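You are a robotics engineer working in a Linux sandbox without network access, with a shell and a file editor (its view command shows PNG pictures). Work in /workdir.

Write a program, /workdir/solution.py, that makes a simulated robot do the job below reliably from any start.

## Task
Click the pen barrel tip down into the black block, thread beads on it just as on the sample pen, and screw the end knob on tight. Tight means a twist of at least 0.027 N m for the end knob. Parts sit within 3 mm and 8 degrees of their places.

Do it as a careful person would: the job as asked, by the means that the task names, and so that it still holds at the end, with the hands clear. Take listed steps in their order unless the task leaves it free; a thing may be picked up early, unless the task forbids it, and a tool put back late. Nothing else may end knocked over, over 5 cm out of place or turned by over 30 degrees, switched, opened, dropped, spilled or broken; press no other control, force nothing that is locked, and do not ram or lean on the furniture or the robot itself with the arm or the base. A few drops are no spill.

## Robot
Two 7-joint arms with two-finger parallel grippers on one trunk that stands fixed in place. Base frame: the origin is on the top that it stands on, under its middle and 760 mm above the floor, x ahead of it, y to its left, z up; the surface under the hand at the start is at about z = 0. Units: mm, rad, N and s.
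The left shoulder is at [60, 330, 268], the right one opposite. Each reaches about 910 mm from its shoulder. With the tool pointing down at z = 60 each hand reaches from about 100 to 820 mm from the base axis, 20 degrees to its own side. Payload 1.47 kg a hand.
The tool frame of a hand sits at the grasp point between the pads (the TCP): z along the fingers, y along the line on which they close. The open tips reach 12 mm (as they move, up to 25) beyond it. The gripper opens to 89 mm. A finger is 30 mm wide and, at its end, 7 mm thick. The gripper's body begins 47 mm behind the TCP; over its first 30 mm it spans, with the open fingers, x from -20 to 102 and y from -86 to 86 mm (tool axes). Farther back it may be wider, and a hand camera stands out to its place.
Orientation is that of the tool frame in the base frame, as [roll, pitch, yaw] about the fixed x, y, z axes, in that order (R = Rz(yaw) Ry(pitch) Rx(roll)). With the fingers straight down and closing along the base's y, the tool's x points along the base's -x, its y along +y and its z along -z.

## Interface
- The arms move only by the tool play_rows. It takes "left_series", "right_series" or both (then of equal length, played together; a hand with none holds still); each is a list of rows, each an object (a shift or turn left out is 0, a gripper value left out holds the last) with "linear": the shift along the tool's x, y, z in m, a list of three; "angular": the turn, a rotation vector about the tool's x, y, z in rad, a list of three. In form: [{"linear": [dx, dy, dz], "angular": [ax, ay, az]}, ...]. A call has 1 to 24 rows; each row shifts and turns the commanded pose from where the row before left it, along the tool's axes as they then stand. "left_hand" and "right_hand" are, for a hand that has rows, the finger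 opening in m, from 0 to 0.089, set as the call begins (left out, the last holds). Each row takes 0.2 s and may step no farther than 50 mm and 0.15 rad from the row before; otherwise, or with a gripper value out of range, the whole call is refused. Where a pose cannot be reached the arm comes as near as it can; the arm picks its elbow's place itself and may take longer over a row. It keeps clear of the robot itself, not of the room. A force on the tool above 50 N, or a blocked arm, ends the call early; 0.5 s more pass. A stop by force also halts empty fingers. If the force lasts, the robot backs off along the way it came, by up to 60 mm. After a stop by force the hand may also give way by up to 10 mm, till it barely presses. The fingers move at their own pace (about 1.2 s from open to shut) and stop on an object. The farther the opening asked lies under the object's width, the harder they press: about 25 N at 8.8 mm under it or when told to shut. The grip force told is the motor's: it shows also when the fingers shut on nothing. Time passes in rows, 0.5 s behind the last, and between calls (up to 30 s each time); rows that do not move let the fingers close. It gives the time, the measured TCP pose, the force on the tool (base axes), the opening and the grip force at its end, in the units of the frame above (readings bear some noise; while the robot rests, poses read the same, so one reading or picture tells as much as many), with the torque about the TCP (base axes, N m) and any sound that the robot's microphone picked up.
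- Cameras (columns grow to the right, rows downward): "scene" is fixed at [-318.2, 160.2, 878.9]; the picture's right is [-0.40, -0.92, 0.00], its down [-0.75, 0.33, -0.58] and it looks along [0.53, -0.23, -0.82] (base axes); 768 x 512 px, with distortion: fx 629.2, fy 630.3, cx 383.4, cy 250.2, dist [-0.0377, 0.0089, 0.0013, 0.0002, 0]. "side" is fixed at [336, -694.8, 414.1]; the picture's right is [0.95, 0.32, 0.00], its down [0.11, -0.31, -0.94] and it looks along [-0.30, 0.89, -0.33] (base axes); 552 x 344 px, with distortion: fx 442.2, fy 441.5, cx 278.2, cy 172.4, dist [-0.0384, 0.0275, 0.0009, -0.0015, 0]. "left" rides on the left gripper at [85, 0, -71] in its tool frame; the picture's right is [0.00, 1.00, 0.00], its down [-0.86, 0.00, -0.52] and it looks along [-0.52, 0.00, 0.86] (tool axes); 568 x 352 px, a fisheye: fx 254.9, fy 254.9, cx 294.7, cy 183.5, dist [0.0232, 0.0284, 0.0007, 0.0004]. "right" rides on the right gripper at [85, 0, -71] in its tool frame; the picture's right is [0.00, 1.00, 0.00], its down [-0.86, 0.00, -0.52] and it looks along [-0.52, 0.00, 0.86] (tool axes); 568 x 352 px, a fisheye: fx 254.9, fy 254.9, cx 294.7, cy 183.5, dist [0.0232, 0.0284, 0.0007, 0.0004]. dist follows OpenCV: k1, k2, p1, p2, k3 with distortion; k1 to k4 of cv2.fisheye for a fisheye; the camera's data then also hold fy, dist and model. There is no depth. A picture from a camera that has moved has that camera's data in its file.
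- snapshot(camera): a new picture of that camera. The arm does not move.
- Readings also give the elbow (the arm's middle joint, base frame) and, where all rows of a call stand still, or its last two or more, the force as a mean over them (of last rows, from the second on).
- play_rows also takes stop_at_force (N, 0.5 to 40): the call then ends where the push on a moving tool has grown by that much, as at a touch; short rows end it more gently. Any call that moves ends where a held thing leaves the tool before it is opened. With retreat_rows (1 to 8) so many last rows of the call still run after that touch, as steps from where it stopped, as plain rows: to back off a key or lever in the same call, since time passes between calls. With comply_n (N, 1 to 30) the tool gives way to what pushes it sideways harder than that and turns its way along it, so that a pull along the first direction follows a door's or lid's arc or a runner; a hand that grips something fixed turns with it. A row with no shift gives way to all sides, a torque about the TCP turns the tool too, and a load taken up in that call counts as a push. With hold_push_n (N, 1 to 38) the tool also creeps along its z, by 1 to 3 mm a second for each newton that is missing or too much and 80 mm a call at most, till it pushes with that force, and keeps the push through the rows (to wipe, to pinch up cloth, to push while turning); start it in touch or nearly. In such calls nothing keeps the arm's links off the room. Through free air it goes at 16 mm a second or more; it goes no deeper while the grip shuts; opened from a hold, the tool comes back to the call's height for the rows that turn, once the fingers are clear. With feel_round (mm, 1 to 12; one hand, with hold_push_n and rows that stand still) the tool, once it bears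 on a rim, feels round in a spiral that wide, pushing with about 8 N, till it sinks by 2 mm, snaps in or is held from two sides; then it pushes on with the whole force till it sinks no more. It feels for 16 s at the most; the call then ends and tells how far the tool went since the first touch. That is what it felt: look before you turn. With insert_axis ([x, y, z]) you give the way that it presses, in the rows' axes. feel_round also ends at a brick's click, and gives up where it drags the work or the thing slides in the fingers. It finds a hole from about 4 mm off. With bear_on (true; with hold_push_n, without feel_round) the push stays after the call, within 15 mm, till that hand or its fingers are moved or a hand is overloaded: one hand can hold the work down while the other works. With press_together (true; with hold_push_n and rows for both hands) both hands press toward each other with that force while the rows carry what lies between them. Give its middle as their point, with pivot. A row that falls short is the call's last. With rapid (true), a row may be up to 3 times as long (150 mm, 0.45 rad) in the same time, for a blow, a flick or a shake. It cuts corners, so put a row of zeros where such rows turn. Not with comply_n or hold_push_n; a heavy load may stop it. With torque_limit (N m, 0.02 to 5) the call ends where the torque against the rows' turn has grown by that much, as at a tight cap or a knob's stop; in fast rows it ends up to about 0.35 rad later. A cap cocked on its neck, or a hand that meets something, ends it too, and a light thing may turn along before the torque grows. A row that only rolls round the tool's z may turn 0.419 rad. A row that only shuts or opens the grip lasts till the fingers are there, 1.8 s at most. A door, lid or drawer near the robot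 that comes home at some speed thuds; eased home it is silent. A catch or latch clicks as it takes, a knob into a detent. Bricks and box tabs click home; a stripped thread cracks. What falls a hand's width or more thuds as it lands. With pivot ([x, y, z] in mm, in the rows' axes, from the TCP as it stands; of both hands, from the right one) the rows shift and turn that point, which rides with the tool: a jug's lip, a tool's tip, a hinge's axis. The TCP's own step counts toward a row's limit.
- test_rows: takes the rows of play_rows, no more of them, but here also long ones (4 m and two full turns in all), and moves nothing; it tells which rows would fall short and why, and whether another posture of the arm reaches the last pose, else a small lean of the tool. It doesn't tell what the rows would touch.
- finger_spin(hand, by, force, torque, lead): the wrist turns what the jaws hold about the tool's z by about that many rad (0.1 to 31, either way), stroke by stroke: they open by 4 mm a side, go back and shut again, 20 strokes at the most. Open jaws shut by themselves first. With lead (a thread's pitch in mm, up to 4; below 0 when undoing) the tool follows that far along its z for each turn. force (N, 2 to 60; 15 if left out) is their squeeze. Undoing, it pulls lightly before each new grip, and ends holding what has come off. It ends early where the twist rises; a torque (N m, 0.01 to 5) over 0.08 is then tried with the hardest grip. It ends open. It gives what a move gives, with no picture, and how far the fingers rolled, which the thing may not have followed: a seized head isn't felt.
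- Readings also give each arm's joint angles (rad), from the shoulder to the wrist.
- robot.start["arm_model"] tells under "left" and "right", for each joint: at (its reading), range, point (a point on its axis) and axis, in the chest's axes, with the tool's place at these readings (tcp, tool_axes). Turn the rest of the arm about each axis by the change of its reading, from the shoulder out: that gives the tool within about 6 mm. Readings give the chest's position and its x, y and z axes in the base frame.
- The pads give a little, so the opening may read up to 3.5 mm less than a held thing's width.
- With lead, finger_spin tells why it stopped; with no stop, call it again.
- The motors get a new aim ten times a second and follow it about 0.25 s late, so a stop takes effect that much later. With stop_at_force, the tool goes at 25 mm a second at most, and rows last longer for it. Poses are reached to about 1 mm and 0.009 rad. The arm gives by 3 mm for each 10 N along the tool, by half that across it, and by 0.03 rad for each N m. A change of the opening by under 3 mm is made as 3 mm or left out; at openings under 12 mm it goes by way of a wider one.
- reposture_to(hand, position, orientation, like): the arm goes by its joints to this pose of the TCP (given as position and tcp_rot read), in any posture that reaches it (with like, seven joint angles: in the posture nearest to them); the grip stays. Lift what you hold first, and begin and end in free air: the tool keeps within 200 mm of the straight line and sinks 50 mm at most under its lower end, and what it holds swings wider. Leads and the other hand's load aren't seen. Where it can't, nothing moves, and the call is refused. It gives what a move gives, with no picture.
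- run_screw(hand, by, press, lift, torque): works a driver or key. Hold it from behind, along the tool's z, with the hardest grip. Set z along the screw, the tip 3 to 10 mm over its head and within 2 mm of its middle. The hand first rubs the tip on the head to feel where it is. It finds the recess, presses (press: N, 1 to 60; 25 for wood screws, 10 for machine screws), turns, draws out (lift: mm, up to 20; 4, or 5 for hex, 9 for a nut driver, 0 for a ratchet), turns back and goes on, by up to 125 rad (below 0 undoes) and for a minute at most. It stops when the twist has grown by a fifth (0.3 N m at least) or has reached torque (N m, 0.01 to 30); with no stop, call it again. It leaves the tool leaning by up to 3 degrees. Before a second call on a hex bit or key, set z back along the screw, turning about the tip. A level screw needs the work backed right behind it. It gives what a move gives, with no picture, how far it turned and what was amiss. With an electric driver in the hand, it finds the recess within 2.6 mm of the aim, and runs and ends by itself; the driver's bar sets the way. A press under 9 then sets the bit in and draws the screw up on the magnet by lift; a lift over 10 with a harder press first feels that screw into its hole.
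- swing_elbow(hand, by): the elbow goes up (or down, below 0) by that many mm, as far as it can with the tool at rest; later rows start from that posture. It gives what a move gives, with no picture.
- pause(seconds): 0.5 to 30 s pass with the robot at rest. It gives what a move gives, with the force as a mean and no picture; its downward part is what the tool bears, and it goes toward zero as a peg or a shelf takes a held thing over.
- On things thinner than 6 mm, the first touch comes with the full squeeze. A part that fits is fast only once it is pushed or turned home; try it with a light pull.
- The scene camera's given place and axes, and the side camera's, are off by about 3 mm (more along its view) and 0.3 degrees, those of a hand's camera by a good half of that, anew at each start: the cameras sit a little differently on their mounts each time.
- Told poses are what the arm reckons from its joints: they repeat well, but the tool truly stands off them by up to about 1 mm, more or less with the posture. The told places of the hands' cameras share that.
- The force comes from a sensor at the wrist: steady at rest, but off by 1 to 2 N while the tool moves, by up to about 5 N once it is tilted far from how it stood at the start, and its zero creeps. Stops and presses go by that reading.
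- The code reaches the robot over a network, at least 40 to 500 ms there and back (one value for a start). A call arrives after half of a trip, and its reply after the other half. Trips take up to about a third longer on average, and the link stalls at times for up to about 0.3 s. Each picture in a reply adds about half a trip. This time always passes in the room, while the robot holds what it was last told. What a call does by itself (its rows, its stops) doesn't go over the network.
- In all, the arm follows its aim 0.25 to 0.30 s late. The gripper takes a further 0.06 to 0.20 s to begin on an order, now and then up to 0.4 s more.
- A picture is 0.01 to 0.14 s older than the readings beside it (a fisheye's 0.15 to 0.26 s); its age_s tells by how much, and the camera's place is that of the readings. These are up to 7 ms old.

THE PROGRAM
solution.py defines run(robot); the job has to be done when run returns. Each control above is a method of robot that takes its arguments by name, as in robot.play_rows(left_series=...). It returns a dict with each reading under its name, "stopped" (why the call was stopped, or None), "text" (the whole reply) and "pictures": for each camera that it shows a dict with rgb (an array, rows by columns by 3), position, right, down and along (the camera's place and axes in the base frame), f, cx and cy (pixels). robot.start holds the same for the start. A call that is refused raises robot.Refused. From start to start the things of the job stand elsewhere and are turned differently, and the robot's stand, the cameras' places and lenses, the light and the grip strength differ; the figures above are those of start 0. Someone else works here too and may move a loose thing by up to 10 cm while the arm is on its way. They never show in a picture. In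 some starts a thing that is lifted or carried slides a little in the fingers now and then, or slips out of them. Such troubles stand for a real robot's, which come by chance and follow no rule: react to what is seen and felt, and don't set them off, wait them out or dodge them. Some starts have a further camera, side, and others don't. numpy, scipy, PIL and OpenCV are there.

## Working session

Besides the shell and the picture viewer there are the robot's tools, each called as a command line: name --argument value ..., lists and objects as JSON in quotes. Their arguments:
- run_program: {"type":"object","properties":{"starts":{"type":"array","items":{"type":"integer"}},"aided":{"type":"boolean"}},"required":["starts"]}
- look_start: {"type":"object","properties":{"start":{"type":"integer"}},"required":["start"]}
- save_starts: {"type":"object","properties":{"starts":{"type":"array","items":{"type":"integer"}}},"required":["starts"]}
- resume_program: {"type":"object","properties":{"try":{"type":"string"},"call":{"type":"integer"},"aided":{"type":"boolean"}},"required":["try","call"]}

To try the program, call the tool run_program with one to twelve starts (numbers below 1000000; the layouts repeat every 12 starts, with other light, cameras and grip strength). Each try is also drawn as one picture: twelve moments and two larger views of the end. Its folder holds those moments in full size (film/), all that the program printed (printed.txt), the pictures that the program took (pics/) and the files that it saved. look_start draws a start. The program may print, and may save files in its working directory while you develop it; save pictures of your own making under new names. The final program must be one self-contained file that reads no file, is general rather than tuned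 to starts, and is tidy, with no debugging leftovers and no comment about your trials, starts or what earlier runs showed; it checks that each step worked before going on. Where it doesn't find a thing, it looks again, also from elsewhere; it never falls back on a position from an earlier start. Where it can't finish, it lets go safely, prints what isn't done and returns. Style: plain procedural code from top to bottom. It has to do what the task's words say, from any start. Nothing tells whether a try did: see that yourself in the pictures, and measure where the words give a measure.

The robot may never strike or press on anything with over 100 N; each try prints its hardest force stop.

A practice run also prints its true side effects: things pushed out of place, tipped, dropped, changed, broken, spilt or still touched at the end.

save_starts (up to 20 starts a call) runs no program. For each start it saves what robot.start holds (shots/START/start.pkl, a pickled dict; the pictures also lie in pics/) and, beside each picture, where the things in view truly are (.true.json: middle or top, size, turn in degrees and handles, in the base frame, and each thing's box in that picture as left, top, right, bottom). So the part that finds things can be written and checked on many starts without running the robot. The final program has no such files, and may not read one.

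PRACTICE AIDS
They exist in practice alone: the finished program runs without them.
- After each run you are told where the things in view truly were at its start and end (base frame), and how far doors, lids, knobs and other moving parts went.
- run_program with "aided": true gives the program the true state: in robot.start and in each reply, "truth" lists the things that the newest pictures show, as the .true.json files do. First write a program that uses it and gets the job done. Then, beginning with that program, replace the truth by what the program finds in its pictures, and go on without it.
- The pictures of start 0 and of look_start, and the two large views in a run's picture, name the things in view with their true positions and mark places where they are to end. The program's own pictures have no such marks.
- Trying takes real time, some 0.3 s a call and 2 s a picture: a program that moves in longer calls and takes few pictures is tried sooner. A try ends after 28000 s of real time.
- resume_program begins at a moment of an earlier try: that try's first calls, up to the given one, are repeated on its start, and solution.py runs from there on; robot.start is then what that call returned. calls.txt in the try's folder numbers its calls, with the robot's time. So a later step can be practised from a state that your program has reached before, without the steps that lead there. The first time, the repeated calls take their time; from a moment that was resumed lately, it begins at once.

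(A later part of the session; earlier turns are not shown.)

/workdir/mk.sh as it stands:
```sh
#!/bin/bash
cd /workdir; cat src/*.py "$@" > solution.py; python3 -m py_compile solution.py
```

```bash
cd /workdir && cat src/h_rod.py src/i_read.py src/j_barrel.py src/k_loose.py src/l_look.py
```

```text
ROD = 1.5  # radius of the barrel's rod


def fit_rod_tip(view, guess, span, bare):
    """The middle of the upright rod's end, at the guess' height, and how plainly it shows; bare is the rod's free length."""
    side = ROD * unit(np.cross(guess - view["eye"], UP))
    disc = circle(ROD - 0.15, UP, 16)
    shank = lines([[s - UP, s - min(bare, 14) * UP] for s in (side, -side)], 1)
    beyond = lines([[s + 3.5 * UP, s + 7 * UP] for s in (side, -side)], 1)

    def rate(offsets):
        tips = (guess + offsets @ np.eye(3)[:2])[:, None]
        end, below, above = (edge(view, tips + points, along) for points, along in (disc, shank, beyond))
        return 0.5 * end + 0.5 * below - 0.3 * np.maximum(above, 0)

    offset, rating = search(rate, [0, 0], span, 0.4)
    return guess + [*offset, 0], rating


KNOB_TINT = np.array([82.0, 3.0, 10.0])  # bare steel


def pen_axis(view, foot):
    """The foot of an upright pen, set right across the line of sight by the edges of its barrel."""
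    side = unit(np.cross(foot - view["eye"], UP))
    points, along = lines([[foot + d * side + 62 * UP, foot + d * side + 92 * UP] for d in (-6, 6)], 1.5)
    offset, _ = search(lambda x: edge(view, points + x[:, None] * side, along, 1.5), [0], 5, 0.5, 1)
    return foot + offset * side


def read_pen(views, foot, top):
    """The beads of an upright pen, from its barrel up to about a height: a list of (kind, tint)."""
    heights = np.arange(SHOULDER - 2.5, top + 2.6, 0.5)
    ratings, tints = {}, {}
    for kind in ("round", "spacer"):
        levels = np.arange(0.25 - HALF[kind], HALF[kind], 0.5)
        radii = np.interp(levels, PROFILE[kind][:, 1], PROFILE[kind][:, 0])
        outline, fronts = 0, []
        for view in views:
            middles = (pen_axis(view, foot) + np.outer(heights + HALF[kind], UP))[:, None]
            front = unit((view["eye"] - foot) * [1, 1, 0])
            for turn in (-90, -30, -15, 0, 15, 30, 90):
                points = np.outer(levels, UP) + np.outer(radii, about_z(turn) @ front)
                if abs(turn) == 90:
                    outline += edge(view, middles + points, unit(np.gradient(points, axis=0))) / (2 * len(views))
                else:
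                    fronts.append(colours(view, project(view, middles + points)))
        rows = np.median(fronts, 0) * [0.4, 1, 1]
        uneven = np.sqrt(np.linalg.norm(rows - np.median(rows, 1, keepdims=True), axis=-1)).mean(-1)
        ratings[kind] = outline - uneven
        tints[kind] = [tint(patch[:, 2:-2]) for patch in np.swapaxes(fronts, 0, 1)]
    seams = 0
    for view in views:
        front = pen_axis(view, foot) + 6 * unit((view["eye"] - foot) * [1, 1, 0])
        below, above = (colours(view, project(view, front + np.outer(heights + d, UP))) for d in (-1.5, 1.5))
        seams += 2 * (np.sqrt(np.linalg.norm((above - below) * [0.4, 1, 1], axis=-1)) - 4) / len(views)
    usual = np.percentile(ratings["round"], 60)
    best = [(seam if k <= 10 else -np.inf, []) for k, seam in enumerate(seams)]
    for k in range(len(heights)):
        for kind in ratings:
            for steps in round(4 * HALF[kind]) + np.array([-1, 0, 1]):
                if k + steps < len(heights):
                    rating = best[k][0] + (ratings[kind][k] - usual) * 2 * HALF[kind] + seams[k + steps] - 3
                    if rating > best[k + steps][0]:
                        best[k + steps] = (rating, best[k][1] + [(kind, tints[kind][k])])
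    return max(best[-11:], key=lambda entry: entry[0])[1]


# Half of the barrel's outline, as (distance along its axis toward the rod, radius), from the place where it is held.
BARREL_OUTLINE = np.array([[[-51, 3], [-41, 6]], [[-41, 6], [26.5, 6]], [[26.5, 6], [26.5, 2]], [[30, ROD], [108, ROD]]])
BARREL_TIP = 60.5  # from where it is held


def lilac(lab):
    return lab[..., 1] - lab[..., 2]


def fit_barrel(views, guess, span):
    """The place to hold a lying barrel and the azimuth of its rod, as x, y, z, azimuth; and how plainly it shows."""
    halves = [np.insert(BARREL_OUTLINE * [1, sign], 2, 0, axis=2) for sign in (1, -1)]
    points, along = lines(np.concatenate(halves), 3)
    ends = np.abs(along[:, 1]) > 0.1
    middle = np.outer(np.arange(-36, 24, 4), [1, 0, 0])

    def rate(poses):
        total = 0
        for view in views:
            outline, turned = placed(points, poses), placed(along, poses * [0, 0, 0, 1])
            total += edge(view, outline[:, ~ends], turned[:, ~ends], 1.2) + 0.3 * edge(view, outline[:, ends], turned[:, ends], 1.2)
            body, past, before = (lilac(colours(view, project(view, placed(part, poses)))).mean(-1)
                                  for part in (middle, middle[:2] + [66, 0, 0], middle[:2] + [55, 0, 0]))
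            total += np.clip(body, -30, 10) / 40 + np.clip(before - past, 0, 40) / 80
        return total / len(views)

    return search(rate, guess, span, [2, 2, 3.25, 2])


def find_barrel(views):
    fits = []
    points = lattice(np.arange(-150, 380, 2), np.arange(-330, 330, 2), 13)
    for view in views:
        shade = ndimage.gaussian_filter(lilac(colours(view, project(view, points))), 0.7)
        ridge = (shade - ndimage.grey_opening(shade, (13, 13)) > 15) & (shade > 0) & in_sight(view, points)
        labels, count = ndimage.label(ndimage.binary_closing(ridge, iterations=2))
        for label in np.flatnonzero(np.bincount(labels.ravel())[1:] > 80) + 1:
            spot = points[labels == label]
            _, spread, axes = np.linalg.svd(spot - spot.mean(0), full_matrices=False)
            length, width = spread[:2] * np.sqrt(12 / len(spot))
            if 40 < length < 100 and width < 22:
                fits += [fit_barrel([view], [*(spot.mean(0) + 8 * way)[:2], 13, azimuth(way)], [6, 6, 0, 4]) + (view,)
                         for way in (axes[0], -axes[0])]
    best = (None, -np.inf)
    for guess, _, view in sorted(fits, key=lambda fit: -fit[1])[:4]:
        seeing = [v for v in views if in_sight(v, guess[:3])]
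        for height in (6, 19.5):
            place = guess[:3] + (guess[:3] - view["eye"]) * (height - guess[2]) / (guess[2] - view["eye"][2])
            best = max(best, fit_barrel(seeing, [*place, guess[3]], [2, 2, 0, 2]), key=lambda fit: fit[1])
    return best


# ---------------------------------------------------------------- seeing the loose parts

WORK = {}  # what has been found: the sample, the mat, the block, the barrel, the rod's tip and the loose parts
TUMBLED = [tilted(tilt, toward) for tilt in (50, 90, 130) for toward in range(0, 360, 30)] + [-UP]  # axes of fallen parts


def solids():
    """The boxes that a loose part may lie on or beside."""
    return [(WORK["mat"][:3] - MAT_HALF * UP, MAT_HALF, WORK["mat"][3]), *ROOM.values()]


def floor_under(points):
    """The height of the table, the mat, the block or the stand under points."""
    level = points * [1, 1, 0]
    return np.max([(box_distance(level + middle * UP, middle, half, yaw) < 0) * 2 * half[2]
                   for middle, half, yaw in solids() if half[2] < 40], 0)


def solid_distance(points):
    return np.min([trunk_distance(points)] + [box_distance(points, *box) for box in ROOM.values()], 0)


def unhidden(view, points):
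    """Whether a view shows the points of a grid, with nothing known standing in front of them."""
    coarse = points[::4, ::4, None]
    free = solid_distance(coarse + unit(view["eye"] - coarse) * np.arange(6, 190, 12)[:, None]).min(-1) > 0
    return in_sight(view, points) & np.kron(free, np.ones((4, 4), bool))[:points.shape[0], :points.shape[1]]


def examine(views, foot, span, axes=()):
    """A loose part near a foot: its middle, rating and axis as each kind, upright or along one of some axes; and its tint."""
    fits = {}
    for kind in PROFILE:
        tried = [(*fit_part(views, kind, foot + rest_height(kind, axis) * UP, span, axis), axis)
                 for axis in (UP, *axes) if kind == "knob" or axis[2] > -0.1]
        fits[kind] = max(tried, key=lambda fit: fit[1] + 0.25 * (fit[2][2] == 1))
    middle, rating, _ = max(fits.values(), key=lambda fit: fit[1])
    return {"fits": fits, "foot": np.array([*middle[:2], foot[2]]), "rating": rating, "tint": part_tint(views, middle)}


def count_near(foot, feet):
    return sum(np.linalg.norm(foot - other) < 5 for other in feet)


def find_parts(views, middle, half=140):
    """The loose parts within half of a place, in x and y. Those that were not there from the start may have tumbled."""
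    ratings = 0
    for height in (3, 7):
        points = lattice(middle[0] + np.arange(-half, half), middle[1] + np.arange(-half, half), height)
        points[..., 2] += floor_under(points)
        sights = [unhidden(view, points) for view in views]
        total = sum(roundness(view, points) * sight for view, sight in zip(views, sights))
        ratings = np.maximum(ratings, total / np.maximum(sum(sights), 1.5))
    ratings *= solid_distance(points) > 4
    parts = []
    for i in peaks(ratings, 13, 22):
        seeing, foot = [view for view, sight in zip(views, sights) if sight[i]], points[i] - 7 * UP
        if seeing and ratings[i] > 0.45:
            part = examine(seeing, foot, 3)
            if part["rating"] < 2 and "standing" in WORK and not count_near(part["foot"], WORK["standing"]):
                part = examine(seeing, foot, 3, TUMBLED)
            parts.append(part)
    return [part for part in parts if part["rating"] > (0.55 if part["foot"][2] == MAT_TOP else 0.85)]


def misfit(wanted, part):
    """How badly a part matches a wanted (kind, tint)."""
    kind, colour = wanted
    rating = part["fits"][kind][1]
    return np.linalg.norm(colour - part["tint"]) / 20 + 1.5 * (part["rating"] - rating) + 2 * max(1.4 - rating, 0)


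def doubt(part):
    """What speaks against a part because nothing could be taken from its place before."""
    misses = count_near(part["foot"], WORK["misses"])
    return 0.5 * (min(misses, 2) if part["foot"][2] == MAT_TOP else misses)


def match(wanted, parts):
    """For each wanted (kind, tint) the part that is to be it, or None."""
    costs = np.full((len(wanted), len(parts) + len(wanted)), WORST_MISFIT)
    costs[:, :len(parts)] = [[misfit(one, part) + doubt(part) for part in parts] for one in wanted]
    return [parts[k] if k < len(parts) else None for k in linear_sum_assignment(costs)[1]]


# ---------------------------------------------------------------- looking the work over

def view_of(hand, picture):
    place, axes = pose(hand)
    if gap(hand) > 88:
        MOUNT[hand] = max(MOUNT.get(hand, (None, -np.inf)), find_mount(picture, place, axes), key=lambda fit: fit[1])
    return make_view(picture, place, axes, MOUNT[hand][0], gap(hand))


def look(robot, hand):
    robot.pause(seconds=0.5)
    return view_of(hand, note(robot.snapshot(camera=hand))["pictures"][hand])


def looking_at(target, distance, toward, slant, aside):
    """The tool pose whose camera has a target amid its free view, from an azimuth and slanting off the vertical."""
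    axes = tool_axes(toward, slant - 13)
    eye = target + distance * (np.sin(np.radians(slant)) * heading(toward) + np.cos(np.radians(slant)) * UP)
    return eye - axes @ [85, aside, -71], axes


def view_from(robot, hand, target, distance, azimuths, slant, aside=0):
    """Look at a target from the best of some sides, farther off if need be. Gives a list of one view, or of none."""
    for farther in (0, 40, 90):
        poses = [looking_at(target, distance + farther, toward, slant, aside) for toward in azimuths]
        way = go(robot, hand, [[(place + max(290 - place[2], 0) * UP, axes), (place, axes)] for place, axes in poses], least=19)
        if way:
            move(robot, hand, *way[1])
            view = look(robot, hand)
            move(robot, hand, *way[0])
            return [view]
    return []


def overview(robot, attempt):
    """Views of the whole work place; each attempt takes them from other sides."""
    park(robot, "left")
    set_fingers(robot, "right", 89)
    turn = (0, 15, -15)[attempt % 3]
    sides = [([150, -40, 0], 410, (170, 180, 190), 0), ([120, 20, 0], 470, (-30, -22), 42), ([120, 40, 0], 470, (22, 14), 42)]
    return [view for target, distance, azimuths, slant in sides
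            for view in view_from(robot, "right", np.array(target, float), distance, np.add(azimuths, turn), slant)]


def set_block(top, yaw):
    WORK["block"] = (top, yaw)
    ROOM["block"] = (top * [1, 1, 0.5], np.array([BLOCK_HALF, BLOCK_HALF, BLOCK_TOP / 2]), yaw)


def find_layout(robot):
    """Find the sample, the block, the mat and the barrel."""
    ROOM["unseen"] = (np.array([220, 0, 100]), np.array([200, 240, 100]), 0)
    for attempt in range(3):
        views = overview(robot, attempt)
        if len(views) < 2:
            continue
        foot, sample_rating = find_upright_pen(views, STACK_TOP)
        top, yaw, block_rating = find_block(views)
        mat, mat_rating = find_mat(views)
        log('layout', foot, sample_rating, top, yaw, block_rating, mat, mat_rating)  #DEV
        if sample_rating > 1.5 and block_rating > 3.5 and mat_rating > 2.4:
            del ROOM["unseen"]
            ROOM["sample"] = (foot + 95 * UP, np.array([8, 8, 95]), 0)
            ROOM["stand"] = (foot + 24 * UP, np.array([32, 32, 24]), 0)
            set_block(top, yaw)
            WORK.update(sample=foot, mat=mat, barrel=find_barrel(views), misses=[])
            return
    raise Trouble("the sample pen, the block or the mat is not to be seen")


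def side_views(robot, foot, attempt):
    """Two views of an upright pen from its side."""
    turn = (0, -25, 20)[attempt % 3]
    return [view for azimuths in ((-50, -40, -30), (0, 10, -10))
            for view in view_from(robot, "right", foot * [1, 1, 0] + 140 * UP, 180, np.add(azimuths, turn), 75)]


def views_round(robot, middle, attempt):
    """Views of a place from above and from two sides."""
    turn = 40 * attempt
    views = view_from(robot, "right", middle, 240, np.arange(0, 360, 30) + turn / 4, 0)
    for azimuths in (np.arange(-150, -59, 30), np.arange(-30, 91, 30)):
        views += view_from(robot, "right", middle, 240, azimuths + turn, 20)
    return views


def all_on_mat(wanted, parts):
    return all(part and part["foot"][2] == MAT_TOP and misfit(one, part) + doubt(part) < 2
               for one, part in zip(wanted, match(wanted, parts)))


def survey(robot, wanted, attempt):
    """Find the mat anew, and the loose parts. If it lacks some, also look where things slipped, and later farther round."""
    parts, views = [], views_round(robot, WORK["mat"][:3], attempt)
    if views:
        mat, rating = max(fit_mat(views, WORK["mat"], [8, 8, 0, 5]), find_mat(views), key=lambda fit: fit[1])
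        log('mat', mat, rating)  #DEV
        if rating > 2.4:
            WORK["mat"] = mat
        parts = find_parts(views, WORK["mat"])
    places = SLIPS[:-3:-1]
    if attempt > 1:
        places.append((places + [WORK["mat"][:3]])[0] + 130 * heading(137 * attempt))
    for place in places:
        views = [] if all_on_mat(wanted, parts) else views_round(robot, place, attempt)
        parts += find_parts(views, place) if views else []
    WORK["parts"] = []
    for part in sorted(parts, key=lambda part: -part["rating"]):
        if all(np.linalg.norm((part["foot"] - other["foot"])[:2]) > 9 for other in WORK["parts"]):
            WORK["parts"].append(part)
    log_parts(wanted)  #DEV


def read_sample(robot):
    """The parts to put on, as (kind, tint) from the barrel up, once the mat is seen to hold them all."""
    for attempt in range(4):
        views = side_views(robot, WORK["sample"], attempt)
        if not views:
            continue
        wanted = read_pen(views, WORK["sample"], STACK_TOP) + [("knob", KNOB_TINT)]
        log('sample', ' '.join('%s%d,%d,%d' % (k[0], *t) for k, t in wanted))  #DEV
        survey(robot, wanted, attempt)
        found = [part for part in match(wanted, WORK["parts"]) if part]
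        if all_on_mat(wanted, found) or len(found) > len(wanted) - attempt:
            WORK["standing"] = [part["foot"] for part in WORK["parts"]]
            WORK["misses"] = 2 * [part["foot"] for part in WORK["parts"] if not any(part is one for one in found)]
            return wanted
    raise Trouble("the loose parts do not match the sample")
```

```bash
cd /workdir && cat src/m_seat.py src/n_pick.py
```

```text
# ---------------------------------------------------------------- clicking the barrel into the block

BARREL_OPEN = 25.0
SEAT_DEPTH = 38.0


def barrel_grip(barrel, lean):
    """The tool pose that takes a lying barrel, the camera toward its rod, and where in the tool frame it is then held."""
    lowest = max(barrel[2] - 10.7, 0.8)
    beyond = (barrel[2] - lowest - 15 * np.sin(np.radians(lean))) / np.cos(np.radians(lean))
    axes, held = tool_axes(barrel[3], lean), np.array([0, 0, TIP - beyond])
    return barrel[:3] - axes @ held, axes, held


def barrel_way(robot, barrel):
    """Bring a hand high over the barrel. Gives the hand and its lean."""
    leans = (15, 25, 35, 5) if barrel[2] > 12 else (8, 0, 14)
    choices = []
    for hand in ("left", "right"):
        for lean in leans:
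            place, axes, _ = barrel_grip(barrel, lean)
            way = [(place + 240 * UP, axes), (place, axes)]
            for score, _, _ in plan(hand, [way], BARREL_OPEN, enough=22, other=(PARK, 89))[:1]:
                choices.append((min(score, 15) - 0.01 * len(choices), hand, lean, way))
    log('barrel choices', [(round(c[0]), c[1], c[2]) for c in choices])  #DEV
    for score, hand, lean, way in sorted(choices, key=lambda choice: -choice[0])[:3]:
        park(robot, OTHER[hand])
        open_fingers(robot, hand, BARREL_OPEN)
        if go(robot, hand, [way], least=-2):
            return hand, lean
    raise Trouble("no hand gets at the barrel")


def pick_up_barrel(robot, barrel):
    """Look closely at the barrel and take it. Gives the hand, its lean and the held point; None if that fails."""
    hand, lean = barrel_way(robot, barrel)
    high = pose(hand)
    views = [look(robot, hand)]
    move(robot, hand, barrel_grip(barrel, lean)[0] + 70 * UP)
    views.append(look(robot, hand))
    found, rating = max((fit_barrel(views, [*barrel[:2], height, barrel[3]], [10, 10, 0, 6]) for height in (6, 19.5)),
                        key=lambda fit: fit[1])
    log('barrel near', found, rating, true_near(found[:3] + 25 * heading(found[3]), ['pen barrel']))  #DEV
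    if rating > 3 and found[2] == barrel[2]:
        place, axes, held = barrel_grip(found, lean)
        settle(robot, hand, place + 15 * UP, axes)
        if touch_down(robot, hand, 15, 3):
            shift(robot, hand, 3 * UP)
            shift(robot, hand, -2 * UP)
        if arrived(hand, place, axes, within=4):
            set_fingers(robot, hand, 0)
            if 10 < gap(hand) < 15:
                along = np.arange(-55, 110, 9.0)
                TAKEN[hand] = [(place + rise * UP, axes) for rise in (240, 25, 0)]
                LOAD[hand] = np.c_[held + np.outer(along, heading(found[3]) @ axes), np.where(along < 30, 7, 4)]
            else:
                open_fingers(robot, hand, BARREL_OPEN)
    move(robot, hand, pose(hand)[0] * [1, 1, 0] + high[0] * UP)
    log('barrel held', holds(hand), gap(hand))  #DEV
    WORK["barrel"] = (found, rating if found[2] != barrel[2] else 0)
    return (hand, lean, held) if holds(hand) else None


def locate_block(robot, hand):
    """Look down at the block, past the held barrel; if it is gone, look for it from higher up."""
    guess = WORK["block"][0]
    for attempt, distance in enumerate((220, 340) * 3 + (220,)):
        views = view_from(robot, hand, guess, distance, np.arange(0, 360, 30) + 7 * attempt, 0, 55)
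        top, yaw, rating = find_block(views) if views else (None, 0, 0)
        log('block', top, yaw, rating, true_near(top, ['steel pen block']) if views else '')  #DEV
        if rating > 6 and distance == 220 and np.linalg.norm(top - guess) < 30:
            set_block(top, hole_corner(views[0], top, yaw))
            return
        if rating > (6 if distance == 220 else 3.5):
            guess = top
    raise Trouble("the block is not to be seen")


def feed_barrel(robot, hand, mouth):
    """Feed the barrel down from the tool's height mouth, giving way sideways, till it clicks or jams. Gives which, and the depth."""
    rest = force(hand)
    NOW.pop("heard", None)
    for _ in range(30):
        push, depth = force(hand) - rest, mouth - pose(hand)[0][2]
        if "snap" in NOW.get("heard", ""):
            return True, depth
        if push[2] > np.interp(depth, [10, 14, 23, 26], [6, 14, 14, 26]) or depth > SEAT_DEPTH + 12 or not holds(hand):
            break
        if shift(robot, hand, push * [0.15, 0.15, 0] - 2.5 * UP):
            break
    log('jam', depth, push)  #DEV
    return depth > SEAT_DEPTH - 3 and push[2] > 26, depth


def stand_barrel(robot, hand, lean, held):
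    """Turn the barrel tip down, its corners in line with those of the hole, and click it in. Tells whether that worked."""
    top, corner = WORK["block"]
    by_corners = gap(hand) > 12
    ways = []
    for toward in corner + 30 * by_corners + np.arange(0, 360, 60):
        stops = [(200, 0), (30, 0), (-16, -24), (-SEAT_DEPTH, -24), (-SEAT_DEPTH, 24)]
        turned = [(rise, tool_axes(toward + twist, lean - 90)) for rise, twist in stops]
        ways.append([(top + (BARREL_TIP + rise) * UP - axes @ held, axes) for rise, axes in turned])
    way = go(robot, hand, ways, spare=("block",), least=8) or go(robot, hand, [way[:2] for way in ways], least=8)
    if not way or not holds(hand):
        return False
    (place, axes), clicked = way[1], False
    settle(robot, hand, place, axes)
    view = look(robot, hand)
    offset, rating = search(lambda x: hole_contrast(view, top + x @ np.eye(3)[:2]), [0, 0], 6, 1)
    log('hole', offset, rating, 'gap', gap(hand), 'az', azimuth(axes[:, 2]), corner)  #DEV
    if rating > 3 and holds(hand) and by_corners == (gap(hand) > 12):
        move(robot, hand, place + [*offset / 2, -26], axes)
        for twist in (0, 12, -12, 24, -24):
            if twist:
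                shift(robot, hand, 6 * UP)
                turned = about_z(twist) @ axes
                move(robot, hand, pose(hand)[0] + (pose(hand)[1] - turned) @ held, turned)
            clicked, depth = feed_barrel(robot, hand, place[2] - 30)
            log('feed', clicked, depth, force(hand))  #DEV
            if clicked or not 12 < depth < 25 or not holds(hand):
                break
    if clicked:
        shift(robot, hand, -4 * UP, stop_at_force=12)
    if clicked or not holds(hand):
        open_fingers(robot, hand, 30)
        shift(robot, hand, -60 * unit(pose(hand)[1][:, 2] * [1, 1, 0]))
    shift(robot, hand, (way[0][0][2] - pose(hand)[0][2]) * UP)
    return clicked


def seat_barrel(robot):
    for attempt in range(6):
        barrel, rating = WORK["barrel"]
        log('barrel', barrel, rating)  #DEV
        grip = pick_up_barrel(robot, barrel) if rating > 2.9 else None
        for _ in range(3):
            if grip and holds(grip[0]):
                locate_block(robot, grip[0])
                if stand_barrel(robot, *grip):
                    set_pen(WORK["block"][0] * [1, 1, 0] + ROD_TOP * UP)
                    return
        if LOAD:
            break
        if WORK["barrel"][1] <= 2.9:
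            WORK["barrel"] = find_barrel(overview(robot, attempt))
    raise Trouble("the barrel does not go into the block")


# ---------------------------------------------------------------- picking up the small parts

PART_OPEN = 23.0
GAPS = {"round": (14.0, 17.0), "spacer": (10.5, 13.9), "knob": (10.5, 13.9)}
AROUND = np.arange(0, 360, 15)
# Grips, as the hand's lean and the tool x at which the part stands between the finger tips.
UPRIGHT_GRIPS = {"round": [(0, 3), (0, -9), (0, 9)], "spacer": [(0, 3), (0, -8), (0, 8)], "knob": [(0, 0)]}
LEANING_GRIPS = [(0, -9), (12, 11), (20, 11.5), (28, 12.5), (0, 11), (-20, -11.5), (-35, -12.5), (-45, -13)]
LEANS = (-55, 28)  # as far as the hand can lean with its finger tips on the mat


def way_down(foot, toward, lean, ahead):
    """Poses high over a standing part, near it, and round it with the finger tips on its floor."""
    axes = tool_axes(toward, lean)
    place = foot + (15 * abs(axes[2, 0]) + ahead * axes[2, 0]) * UP - axes @ [ahead, 0, TIP]
    aside = lean * heading(toward)
    return [(place + 250 * UP + 2 * aside, axes), (place + 25 * UP + 0.6 * aside, axes), (place, axes)]


def fingers_fit(place, axes, floor, others):
    """Whether the fingers, open or shut on a part, keep clear of the other parts and of what rises from the floor."""
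    balls = np.vstack([hand_balls(PART_OPEN), hand_balls(12)])
    points = place + balls[:, :3] @ axes.T
    room = [post_distance(points, other["foot"], 10.5, other["foot"][2] + 15) for other in others]
    room += [box_distance(points, *box) - 0.5 for box in solids() if 2 * box[1][2] > floor + 3]
    return (np.array(room) > balls[:, 3]).all()


def ways_down(foot, grip, others, azimuths=AROUND):
    ways = [way_down(foot, toward, *grip) for toward in azimuths]
    return [way for way in ways if fingers_fit(*way[-1], foot[2], others)]


def underfoot(foot):
    """The things that the finger tips have to touch at a foot."""
    return ("block", "stand") if foot[2] > MAT_TOP else ()


def best_score(hand, ways, spare=()):
    """The room on the best of some ways once the other arm is parked."""
    return max((score for score, _, _ in plan(hand, ways, PART_OPEN, spare, other=(PARK, 89))), default=-np.inf)


def free_spots(kind, others):
    """A few places on the mat, the roomiest first, where an upright right hand can take a part."""
    mat = WORK["mat"]
    spots = lattice(*(np.linspace(15 - half, half - 15, 11) for half in MAT_HALF[:2]), 0).reshape(-1, 3)
    room = (MAT_HALF[:2] - np.abs(spots[:, :2])).min(1) + 10
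    spots = spots @ about_z(mat[3]).T + mat[:3]
    room = np.min([room] + [np.linalg.norm(spots - part["foot"], axis=1) for part in WORK["parts"]], 0)
    found = []
    for k in np.argsort(-room):
        if room[k] > 22 and len(found) < 4 and all(np.linalg.norm(spots[k] - spot) > 20 for spot in found):
            if best_score("right", ways_down(spots[k], UPRIGHT_GRIPS[kind][0], others)) > 20:
                found.append(spots[k])
    return found


def foot_of(part, kind):
    return np.array([*part["fits"][kind][0][:2], part["foot"][2]])


def lower_to_floor(robot, hand, place, axes):
    """Lower the finger tips till they touch, then keep them just clear. Gives the floor's height against place, or None."""
    if settle(robot, hand, place + 5 * UP, axes, stop_at_force=8) or not touch_down(robot, hand, 10):
        log('no floor', pose(hand)[0] - place, NOW["stopped"])  #DEV
        return None
    floor = pose(hand)[0][2] - place[2]
    shift(robot, hand, 3 * UP)
    shift(robot, hand, -2 * UP)
    return floor


def grip_part(robot, hand, way, wanted, part, gaps):
    """From the start of a way down, look at a part again, take it and come back up. Gives where it is held, or None."""
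    kind, held = wanted[0], None
    foot, axis = foot_of(part, kind), part["fits"][kind][2]
    move(robot, hand, *way[1])
    seen = examine([look(robot, hand)], foot, 5, [axis])
    rating = seen["fits"][kind][1]
    log('near', kind, foot_of(seen, kind) - foot, np.array([f[1] for f in seen['fits'].values()]), seen['tint'].round(), 'misfit', misfit(wanted, seen), true_near(seen["fits"][kind][0]))  #DEV
    if arrived(hand, *way[1]) and (rating > 0.65 and misfit(wanted, seen) < WORST_MISFIT + 0.5 or doubt(part)):
        offset = (foot_of(seen, kind) - foot) * (rating > 0.95)
        place, axes = way[2][0] + offset, way[2][1]
        floor = lower_to_floor(robot, hand, place, axes)
        if floor is not None and floor < 3:
            set_fingers(robot, hand, 0)
            WORK["standing"] = [other for other in WORK["standing"] if not count_near(other, [foot])]
            log('grip', gap(hand), 'floor', floor)  #DEV
            if gaps[0] < gap(hand) < gaps[1]:
                held = (foot + offset + (floor + HALF[kind]) * UP - pose(hand)[0]) @ axes * [1, 0, 1]
                LOAD[hand], TAKEN[hand] = np.array([[*held, HALF[kind]]]), way
            else:
                open_fingers(robot, hand, PART_OPEN)
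        move(robot, hand, way[1][0] + offset, axes)
    move(robot, hand, *way[0])
    if held is None:
        WORK["misses"].append(foot)
    return held if holds(hand) else None


def set_down(robot, hand, way):
    """From the start of a way down, put what is held on the floor at its end, and go back up."""
    move(robot, hand, *way[1])
    lower_to_floor(robot, hand, *way[2])
    open_fingers(robot, hand, PART_OPEN)
    move(robot, hand, *way[1])
    move(robot, hand, *way[0])


def put_back(robot, hand):
    """Put what a hand holds down where it came from, or else where the hand is."""
    way = go(robot, hand, [TAKEN[hand]], ("block", "stand"), least=-2)
    if way:
        set_down(robot, hand, way)
    else:
        high = pose(hand)[0]
        shift(robot, hand, -high * UP, step=5, stop_at_force=4)
        open_fingers(robot, hand, PART_OPEN)
        move(robot, hand, high)


def handlings(kind, axis):
    """Ways to move a part: azimuths and a grip to take it, and a lean to put it down. Those that right it come first."""
    righting = []
    for end in (axis, -axis) if kind != "knob" and axis[2] < 0.1 else (axis,):
        tilt = np.degrees(np.arccos(end[2]))
        azimuths = azimuth(end) + np.array([0, -15, 15]) if tilt < 170 else AROUND
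        for lean, ahead in LEANING_GRIPS:
            for side, turned in ((0, max(lean - tilt, LEANS[0])), (180, min(lean + tilt, LEANS[1]))):
                if abs(turned - lean) > 45:
                    righting.append((azimuths + side, (lean, ahead), turned))
    righting.sort(key=lambda handling: -abs(handling[2] - handling[1][0]))
    return righting + [(AROUND, grip, grip[0]) for grip in LEANING_GRIPS]


def bring_out(robot, wanted, part, others):
    """Move a part that has tumbled, or that an upright right hand cannot get at, to a free place on the mat."""
    kind = wanted[0]
    foot, spots = foot_of(part, kind), free_spots(kind, others)
    for least, hand in ((17, "right"), (17, "left"), (9, "right"), (9, "left")):
        for azimuths, grip, lean in handlings(kind, part["fits"][kind][2]):
            picks = ways_down(foot, grip, others, azimuths)
            if best_score(hand, picks, underfoot(foot)) < least:
                continue
            puts = [way for spot in spots for way in ways_down(spot, (lean, grip[1]), others)]
            if best_score(hand, puts) < 18:
                continue
            log('bring out', hand, grip, 'put lean', lean, foot, part["fits"][kind][2])  #DEV
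            park(robot, OTHER[hand])
            open_fingers(robot, hand, PART_OPEN)
            way = go(robot, hand, picks, underfoot(foot), least - 4, tested=True)
            if way:
                if grip_part(robot, hand, way, wanted, part, (3, 17)) is not None:
                    way = go(robot, hand, puts, tested=True)
                    if way and holds(hand):
                        log('put', way[2][0] + way[2][1] @ [grip[1], 0, TIP])  #DEV
                        set_down(robot, hand, way)
                    elif holds(hand):
                        put_back(robot, hand)
                return
    WORK["misses"].append(foot)


def upright_way(robot, kind, part, others):
    """Bring the upright right hand high over a standing part. Gives its way down, or None."""
    foot = foot_of(part, kind)
    for least in (17, 13, 9) if part["fits"][kind][2][2] == 1 else ():
        for grip in UPRIGHT_GRIPS[kind]:
            way = go(robot, "right", ways_down(foot, grip, others), underfoot(foot), least, tested=True)
            if way:
                return way
    return None


def fetch(robot, still_wanted):
    """Take the first of the parts that are still wanted in an upright right hand and lift it. Gives where it is held."""
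    wanted = still_wanted[0]
    kind = wanted[0]
    for attempt in range(14):
        park(robot, "left")
        open_fingers(robot, "right", PART_OPEN)
        if attempt or not WORK["parts"]:
            survey(robot, still_wanted, attempt)
        chosen = match(still_wanted, WORK["parts"])
        part = chosen[0]
        if part is None:
            continue
        rest = [other for other in WORK["parts"] if other is not part]
        others = [other for other in rest if other["rating"] > 1.5 or any(other is one for one in chosen)]
        log('fetch', kind, foot_of(part, kind), part["fits"][kind][1:], 'attempt', attempt)  #DEV
        way = upright_way(robot, kind, part, others)
        if not way:
            bring_out(robot, wanted, part, others)
            continue
        held = grip_part(robot, "right", way, wanted, part, GAPS[kind])
        if held is not None:
            WORK["parts"] = rest
            return held
    raise Trouble(f"the next part ({kind}) cannot be found or taken")
```

```bash
cd /workdir && cat src/o_thread.py dev/hook.py dev/lib.py dev/data.py v/t.py; ls runs | tail -30
```

```text
# ---------------------------------------------------------------- threading the beads and screwing the knob on

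STANDOFF = 18.0  # from the rod's end up to a held part, while both are looked at
NUDGES = [np.zeros(3)] * 2 + [2 * heading(toward) for toward in (0, 180, 120, 300, 240, 60)]
PITCH = 0.5
TWIST = 0.04  # N m, safely over what counts as tight


def set_pen(tip):
    WORK["tip"] = tip
    ROOM["pen"] = (tip * [1, 1, 0.5], np.array([8, 8, tip[2] / 2]), 0)


def stack_top(stack):
    """The height up to which the beads of these kinds fill the rod."""
    return SHOULDER + sum(2 * HALF[kind] for kind in stack)


def on_rod(height):
    """The point of the rod at a height."""
    return WORK["tip"] - (ROD_TOP - height) * UP


def go_over_rod(robot, point, lean=0.0, depth=30.0):
    """Stand a point of the right hand at the standoff over the rod's end, with room to go down to a depth."""
    for azimuths in ([0], [-30, -15, 15, 30], np.arange(45, 316, 15)):
        turned = [tool_axes(toward, lean) for toward in azimuths]
        ways = [[(WORK["tip"] + rise * UP - axes @ point, axes) for rise in (STANDOFF + 40, STANDOFF, -depth)] for axes in turned]
        way = go(robot, "right", ways, spare=("pen",), least=12 if lean == 0 else 0)
        if way:
            settle(robot, "right", *way[1])
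            return
    raise Trouble("the hand cannot get over the rod")


def find_pen_again(robot, stack, attempt):
    views = overview(robot, attempt)
    foot, rating = find_upright_pen(views, stack_top(stack), WORK["sample"]) if len(views) > 1 else (None, 0)
    log('pen again', foot, rating)  #DEV
    if rating > 1.5:
        set_block(*fit_block(views, foot, 0)[:2])
        set_pen(foot + WORK["tip"] * UP)


def feel_rod(robot):
    """Touch the rod's end with the shut fingers: that proves the barrel is home and gives the height to work from."""
    park(robot, "left")
    for attempt in range(3):
        set_fingers(robot, "right", 0)
        go_over_rod(robot, [0, 0, TIP])
        shift(robot, "right", (8 - STANDOFF) * UP)
        touched = touch_down(robot, "right", 14)
        height = pose("right")[0][2] - TIP + 0.6
        shift(robot, "right", 50 * UP)
        log('rod', touched, height)  #DEV
        if touched and abs(height - ROD_TOP) < 4:
            set_pen(WORK["tip"] * [1, 1, 0] + height * UP)
            return
        find_pen_again(robot, [], attempt)
    raise Trouble("the barrel does not stand home in the block")


def fit_top_bead(view, stack, span):
    return fit_part([view], stack[-1], on_rod(stack_top(stack) - HALF[stack[-1]]), span)


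def find_rod(view, stack, span):
    """The rod's end, by itself or, where little of it is bare, by the top bead; None if it is not within span."""
    bare = ROD_TOP - stack_top(stack)
    tip, rating = fit_rod_tip(view, WORK["tip"], span, bare) if bare > 10 else fit_top_bead(view, stack, span)
    log('rod seen', (tip - WORK["tip"])[:2], rating)  #DEV
    return np.array([*tip[:2], WORK["tip"][2]]) if rating > 1.4 else None


def bring_to_rod(robot, kind, held, stack, nudge):
    """Bring the held part to just over the rod's end, seeing both in one picture, and renew held. Tells whether it is there."""
    for attempt in range(4):
        go_over_rod(robot, held + [0, 0, HALF[kind]])
        if not holds("right"):
            return False
        view = look(robot, "right")
        place, axes = pose("right")
        middle, rating = fit_part([view], kind, place + axes @ held, [7, 1.2], plane=axes.T[:2])
        log('aim', kind, (middle - place) @ axes, rating, true_near(middle))  #DEV
        tip = find_rod(view, stack, 4 + 2 * attempt)
        if tip is not None:
            set_pen(tip)
            held[:] = (middle - place) @ axes
            shift(robot, "right", tip + (HALF[kind] + 2.5) * UP - middle + nudge)
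            return holds("right")
        shift(robot, "right", 40 * UP)
        find_pen_again(robot, stack, attempt)
    raise Trouble("the rod is not to be seen")


def bead_is_on(robot, kind, stack):
    """Whether a further bead lies on the stack: by a look from over the rod and, in doubt, by feeling for it."""
    view = look(robot, "right")
    gain = fit_top_bead(view, stack + [kind], 1.2)[1] - (fit_top_bead(view, stack, 1.2)[1] if stack else 1.15)
    log('on?', kind, gain)  #DEV
    gain -= 9 * FORCE_FEEL  #DEV
    if gain > 0.3:
        return True
    high, point = pose("right")[0][2] + 20, np.array([-11, 0, TIP])
    between = ROD_TOP - stack_top(stack) - HALF[kind]
    set_fingers(robot, "right", 7.5)
    go_over_rod(robot, point, 15, between)
    shift(robot, "right", -(STANDOFF + between - 1) * UP, step=3, stop_at_force=3)
    felt = NOW["stopped"] is not None
    log('felt', felt, (pose("right")[0] + pose("right")[1] @ point)[2] - on_rod(stack_top(stack))[2], 'of', 2 * HALF[kind])  #DEV
    shift(robot, "right", (high - pose("right")[0][2]) * UP)
    return felt


def thread_bead(robot, kind, held, stack):
    """Slide the held bead onto the rod and let it go. Tells whether it is on."""
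    deepest = min(30, ROD_TOP - stack_top(stack) - 1.5)
    for nudge in NUDGES:
        if bring_to_rod(robot, kind, held, stack, nudge):
            mouth = pose("right")[0] - 2.5 * UP
            if not touch_down(robot, "right", 2.5 + 8, 6):
                move(robot, "right", mouth - deepest * UP, step=4, stop_at_force=6)
            log('thread', kind, 'depth', mouth[2] - pose("right")[0][2], 'of', deepest, gap("right"))  #DEV
            if pose("right")[0][2] < mouth[2] - 6:
                open_fingers(robot, "right", PART_OPEN)
            move(robot, "right", mouth + 42 * UP)
        if not holds("right"):
            on = bead_is_on(robot, kind, stack)
            if not on and not SLIPS:
                SLIPS.append(on_rod(0) * [1, 1, 0])
            return on
    put_back(robot, "right")
    return False


def start_knob(robot, held, stack):
    """Press the held knob on the rod's end and turn it, till a light pull shows that the thread has taken it."""
    for nudge in NUDGES:
        if not bring_to_rod(robot, "knob", held, stack, nudge):
            return False
        touch_down(robot, "right", 8, 3)
        for _ in range(2):
            play(robot, "right", [{"angular": [0, 0, 0.3]}] * 4, hold_push_n=3, pivot=[held[0], held[1], 0])
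            stopped = shift(robot, "right", 5 * UP, step=1, stop_at_force=5)
            log('knob pull', stopped)  #DEV
            if stopped and holds("right"):
                return True
            touch_down(robot, "right", 8, 3)
        shift(robot, "right", 45 * UP)
    return False


def screw_knob(robot, held, stack):
    """Screw the held knob on until the twist twice in a row shows it tight. Tells whether the thread took it."""
    if not start_knob(robot, held, stack):
        if holds("right"):
            put_back(robot, "right")
        return False
    place, rolled, tight = np.array([*WORK["tip"][:2], pose("right")[0][2]]), 0.0, 0
    open_fingers(robot, "right", WIDTH["knob"] + 8)
    for _ in range(14):
        settle(robot, "right", place - min(PITCH * rolled / (2 * np.pi), 3.5) * UP, tool_axes(azimuth(pose("right")[1][:, 0])))
        reply = note(robot.finger_spin(hand="right", by=6, lead=PITCH, torque=TWIST, force=15))
        log('spin', reply["fingers rolled"], reply["stopped"], pose("right")[0] - place, NOW["right_moment"], reply.get("heard"))  #DEV
        rolled += reply["fingers rolled"]
        tight = tight + 1 if "twist" in (reply["stopped"] or "") and (not tight or reply["fingers rolled"] < 1) else 0
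        if tight == 2:
            break
    shift(robot, "right", 50 * UP)
    look(robot, "right"); log('knob end', rolled, true_near(WORK["tip"] + 2 * UP))  #DEV
    if tight < 2:
        raise Trouble("the knob does not come tight")
    return True


# ---------------------------------------------------------------- the job

def put_on(robot, still_wanted, stack):
    """Put the next part on the pen, anew if it gets lost or will not go on."""
    kind = still_wanted[0][0]
    for _ in range(5):
        held = fetch(robot, still_wanted)
        if screw_knob(robot, held, stack) if kind == "knob" else thread_bead(robot, kind, held, stack):
            return
        WORK["parts"] = []
    raise Trouble(f"the next part ({kind}) does not go onto the rod")


def run(robot):
    note(robot.start)
    for hand in OTHER:
        view_of(hand, robot.start["pictures"][hand])
    to_do = ["seating the barrel", "threading the beads", "screwing the knob on tight"]
    try:
        find_layout(robot)
        wanted = read_sample(robot)
        seat_barrel(robot)
        feel_rod(robot)
        SLIPS.clear()
        to_do.pop(0)
        kinds = [kind for kind, _ in wanted]
        for k in range(len(wanted) - 1):
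            put_on(robot, wanted[k:], kinds[:k])
        to_do.pop(0)
        put_on(robot, wanted[-1:], kinds[:-1])
        print(f"Done: the barrel is seated, {len(wanted) - 1} beads are threaded and the knob is tight.")
    except (Trouble, robot.Refused) as trouble:
        print(f"Not done: {', '.join(to_do)}. Reason: {trouble}.")
        for hand in list(LOAD):
            put_back(robot, hand)
    for hand in OTHER:
        travel(robot, hand, PARK)
import pickle, sys, traceback
np.set_printoptions(precision=2,suppress=True,linewidth=200)
SHOTS=[];TRUTH=[];FORCE_FEEL=False
KINDS={'round bead':'round','spacer bead':'spacer','end knob':'knob'}
def log(*a): print('%6.1f'%NOW.get('time_s',0),*['%.2f'%x if isinstance(x,(float,np.floating)) else x for x in a]);sys.stdout.flush()
def true_near(at,names=None):
    c=[t for t in TRUTH if names is None and t['name'] in KINDS or names and t['name'] in names]
    if not c: return ''
    t=min(c,key=lambda t:np.linalg.norm(t['centre']-at));return 'TRUE %s %s off %s tilt %s'%(t['name'][:5],t['centre'],(at-t['centre']).round(1),t['tilt'])
def log_parts(wanted):
    M=match(wanted,WORK['parts'])
    for w,p in zip(wanted,M):
        if p is None: log('  want',w[0],'NONE')
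        else: log('  want',w[0],p['fits'][w[0]][0],'axis',p['fits'][w[0]][2].round(1),'misfit',misfit(w,p),'ratings',np.array([f[1] for f in p['fits'].values()]),p['tint'].round(),true_near(p['fits'][w[0]][0]))
    for p in WORK['parts']:
        if not any(p is m for m in M): log('  extra',p["foot"],p["rating"],p['tint'].round(),'least misfit',min(misfit(w,p) for w in wanted))
def look(robot,hand):
    robot.pause(seconds=0.5)
    r=note(robot.snapshot(camera=hand));p=r['pictures'][hand]
    T=r.get('truth') or []
    if isinstance(T,dict): T=T.get('things',T)
    TRUTH[:]=T
    d={k:(np.asarray(v).tolist() if k!='rgb' else cv2.imencode('.png',np.asarray(v)[:,:,::-1])[1].tobytes()) for k,v in p.items()}
    f=sys._getframe(1);tag=f.f_code.co_name
    if tag=='view_from':
        f=f.f_back
        while f.f_code.co_name.startswith('<') or f.f_code.co_name=='views_round': f=f.f_back
        tag=f.f_code.co_name
    SHOTS.append(dict(tag=tag,camera=hand,pic=d,truth=list(T),now={k:v for k,v in NOW.items() if k.startswith(('left_','right_','time'))}))
    log('shot',len(SHOTS)-1,tag)
    v=view_of(hand,p);SHOTS[-1]['mount']=MOUNT[hand][0];SHOTS[-1]['work']={k:WORK[k] for k in ('tip','mat','block') if k in WORK}
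    return v
real_run=globals().get('run')
def run(robot):
    out=sys.stdout;sys.stdout=open('log.txt','w')
    try: (globals().get('trial') or real_run)(robot)
    except Exception: print('CRASH',traceback.format_exc())
    finally: pickle.dump(SHOTS,open('shots.pkl','wb'));sys.stdout.flush()
import glob,sys,json,pickle,time
sys.path[:0]=['/workdir','/workdir/dev']
for _f in sorted(glob.glob('/workdir/src/*.py')): exec(compile(open(_f).read(),_f,'exec'))
np.set_printoptions(precision=2,suppress=True,linewidth=170)
def truth(s):
    return json.load(open(f'/workdir/shots/{s%12}/pics/000_scene.true.json'))['things']
def room_from(s):
    T=truth(s); g=lambda n:[t for t in T if t['name']==n]
    b=g('steel pen block')[0]; sp=[152,90] if s%12 in (2,3,5) else [202,140]
    ROOM.clear()
    ROOM['block']=(np.array(b['centre']),np.array([35,35,24]),b['yaw'])
    ROOM['stand']=(np.array([*sp,24]),np.array([30,32,24]),0)
    ROOM['sample']=(np.array([*sp,95]),np.array([8,8,95]),0)
    return b,g('pen barrel')[0],g('round bead')+g('spacer bead'),g('end knob')[0]
def why(hand,q,opening,other=None):
    pts,rad=arm_balls(hand,q,opening,LOAD.get(hand)); link=np.concatenate([LINK_BALLS[:,0],np.full(len(rad)-len(LINK_BALLS),7)])
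    out={}
    def put(n,d): i=np.argmin(d); out[n]=(round(float(d[i])),int(link[i]),int(i-len(LINK_BALLS)) if link[i]==7 else int(i))
    put('trunk',np.where(link>=3,trunk_distance(pts)-rad,999))
    put('table',np.where(np.arange(len(rad))<len(LINK_BALLS)+len(HAND_BALLS),pts[:,2]-rad,999))
    for n,b in ROOM.items(): put(n,box_distance(pts,*b)-rad)
    fp,fr=arm_balls(OTHER[hand],*(other or (joints(OTHER[hand]),gap(OTHER[hand]))))
    put('other',np.where(link>=3,(np.linalg.norm(pts[:,None]-fp,axis=-1)-fr).min(1)-rad,999))
    put('own',np.where(link>=6,(np.linalg.norm(pts[:,None]-pts[link<=2],axis=-1)-rad[link<=2]).min(1)-rad,999))
    return {k:v for k,v in out.items() if v[0]<30}

def log(*a): print(*a)
exec(open('/workdir/dev/lib.py').read())
import cam,os
from cam import shots,RUNS,RUNS2,tool,fgap,grid,crop,things,gam
def mounts(run,L):
    M={}
    s=int(run.split('start')[1])
    for h in('left','right'):
        S=[x for x in L if x['camera']==h and fgap(x)>88]
        if S: M[h]=find_mount(S[0]['pic'],*tool(S[0]))[0]
        elif s<20:
            d=pickle.load(open(f'/workdir/shots/{s}/start.pkl','rb'))
            M[h]=find_mount(d['pictures'][h],np.array(d[h+'_position']),Rotation.from_euler('xyz',d[h+'_tcp_rot']).as_matrix())[0]
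    return M
def views(run,pick=lambda t:True):
    L=shots(run);M=mounts(run,L) if 'mount' not in L[0] else {};out=[]
    for s in L:
        if s['camera']!='scene' and pick(s['tag']):
            v=make_view(s['pic'],*tool(s),s.get('mount') or M.get(s['camera']) or M['right'],fgap(s));v.update(work=s.get('work'),now=s['now'],tag=s['tag'],truth=s['truth'],rgb=s['pic']['rgb'],tool=tool(s),gap=fgap(s),run=run,hand=s['camera'],pic=s['pic']);out.append(v)
    return out
def flat(v,o,a,b,ha,hb,ppm,g=0.8):
    x=np.arange(-ha,ha,1/ppm)+0.5/ppm;y=np.arange(-hb,hb,1/ppm)+0.5/ppm
    m=project(v,np.array(o,float)+x[None,:,None]*np.array(a)+y[:,None,None]*np.array(b)).astype(np.float32)
    return gam(cv2.remap(v['rgb'],m,None,cv2.INTER_CUBIC)[:,:,::-1].copy(),g)
def zoom(v,P,h=24,k=4,marks=(),label=None,g=0.8,hv=None):
    c=project(v,np.array(P,float));hv=hv or h
    Mx=np.array([[k,0,-k*(c[0]-h)],[0,k,-k*(c[1]-hv)]])
    im=gam(cv2.warpAffine(v['rgb'],Mx,(int(2*h*k),int(2*hv*k)),flags=cv2.INTER_CUBIC)[:,:,::-1].copy(),g)
    for i,m in enumerate(marks):
        for u in project(v,np.array(m,float)).reshape(-1,2):
            q=Mx@[*u,1];cv2.circle(im,(int(round(q[0])),int(round(q[1]))),0 if k<4 else 1,[(0,255,0),(0,0,255),(255,0,0)][i%3],-1)
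    if label is not None: cv2.putText(im,str(label),(2,12),0,0.42,(255,255,255),1)
    return im
def tget(v,*n): return [t for t in v['truth'] if t['name'] in n]
def true_sample(run): return np.array([152,90.] if int(run.split('start')[1])%12 in(2,3,5) else [202,140.])
def table(rows,nkey,names=''):
    G={}
    for r in rows: G.setdefault(tuple(r[:nkey]),[]).append(r[nkey:])
    print(names)
    for k,v in sorted(G.items()):
        v=np.array(v,float);print(*k,len(v),' | '.join('%.2f±%.2f'%(m,s) for m,s in zip(v.mean(0),v.std(0))))
exec(open('/workdir/dev/data.py').read())
K={'round bead':'round','spacer bead':'spacer','end knob':'knob'}
for run in ('029_start140','029_start141','029_start142','029_start145'):
    V=views(run,lambda t:t=='wide');w=V[0]['work'];ROOM.clear()
    WORK.update(mat=w['mat'],misses=[],standing=[]);set_block(*w['block']);set_pen(w['tip'])
    foot=np.array([202,140,0.]);ROOM["sample"] = (foot + 95 * UP, np.array([8, 8, 95]), 0);ROOM["stand"] = (foot + 24 * UP, np.array([32, 32, 24]), 0)
    T={}
    for v in V:
        for t in tget(v,*K): T[tuple(t['centre'])]=t
    t0=time.time();P=find_parts(V[:3],[120,110])+find_parts(V[3:6],[130,-10]);print(run,len(V),len(P),'%.0fs'%(time.time()-t0))
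    used=set()
    for c,t in T.items():
        if c[2]>100: continue
        kind=K[t['name']];N=[i for i,p in enumerate(P) if np.linalg.norm((p['foot']-c)[:2])<8];used|=set(N)
        if not N: print('  MISSED',kind,c,t['tilt']);continue
        p=max((P[i] for i in N),key=lambda p:p['rating']);f=p['fits'][kind]
        print('  ',kind,c,t['tilt'],'->%d'%np.degrees(np.arccos(f[2][2])),(f[0]-c).round(1),np.array([g[1] for g in p['fits'].values()]),p['tint'].round())
    print('   false',[(*p['foot'].round().astype(int).tolist(),round(float(p['rating']),1)) for i,p in enumerate(P) if i not in used])
023_start107
023_start108
023_start109
023_start110
023_start111
024_start120
024_start121
024_start122
024_start123
024_start124
024_start125
024_start126
024_start127
024_start128
024_start129
024_start130
024_start131
025_start120
025_start122
026_start132
026_start134
027_start132
027_start134
028_start134
029_start140
029_start141
029_start142
029_start143
029_start145
029_start147
```

```bash
cd /workdir && ./mk.sh dev/hook.py && wc -l solution.py
```

```text
1691 solution.py
```

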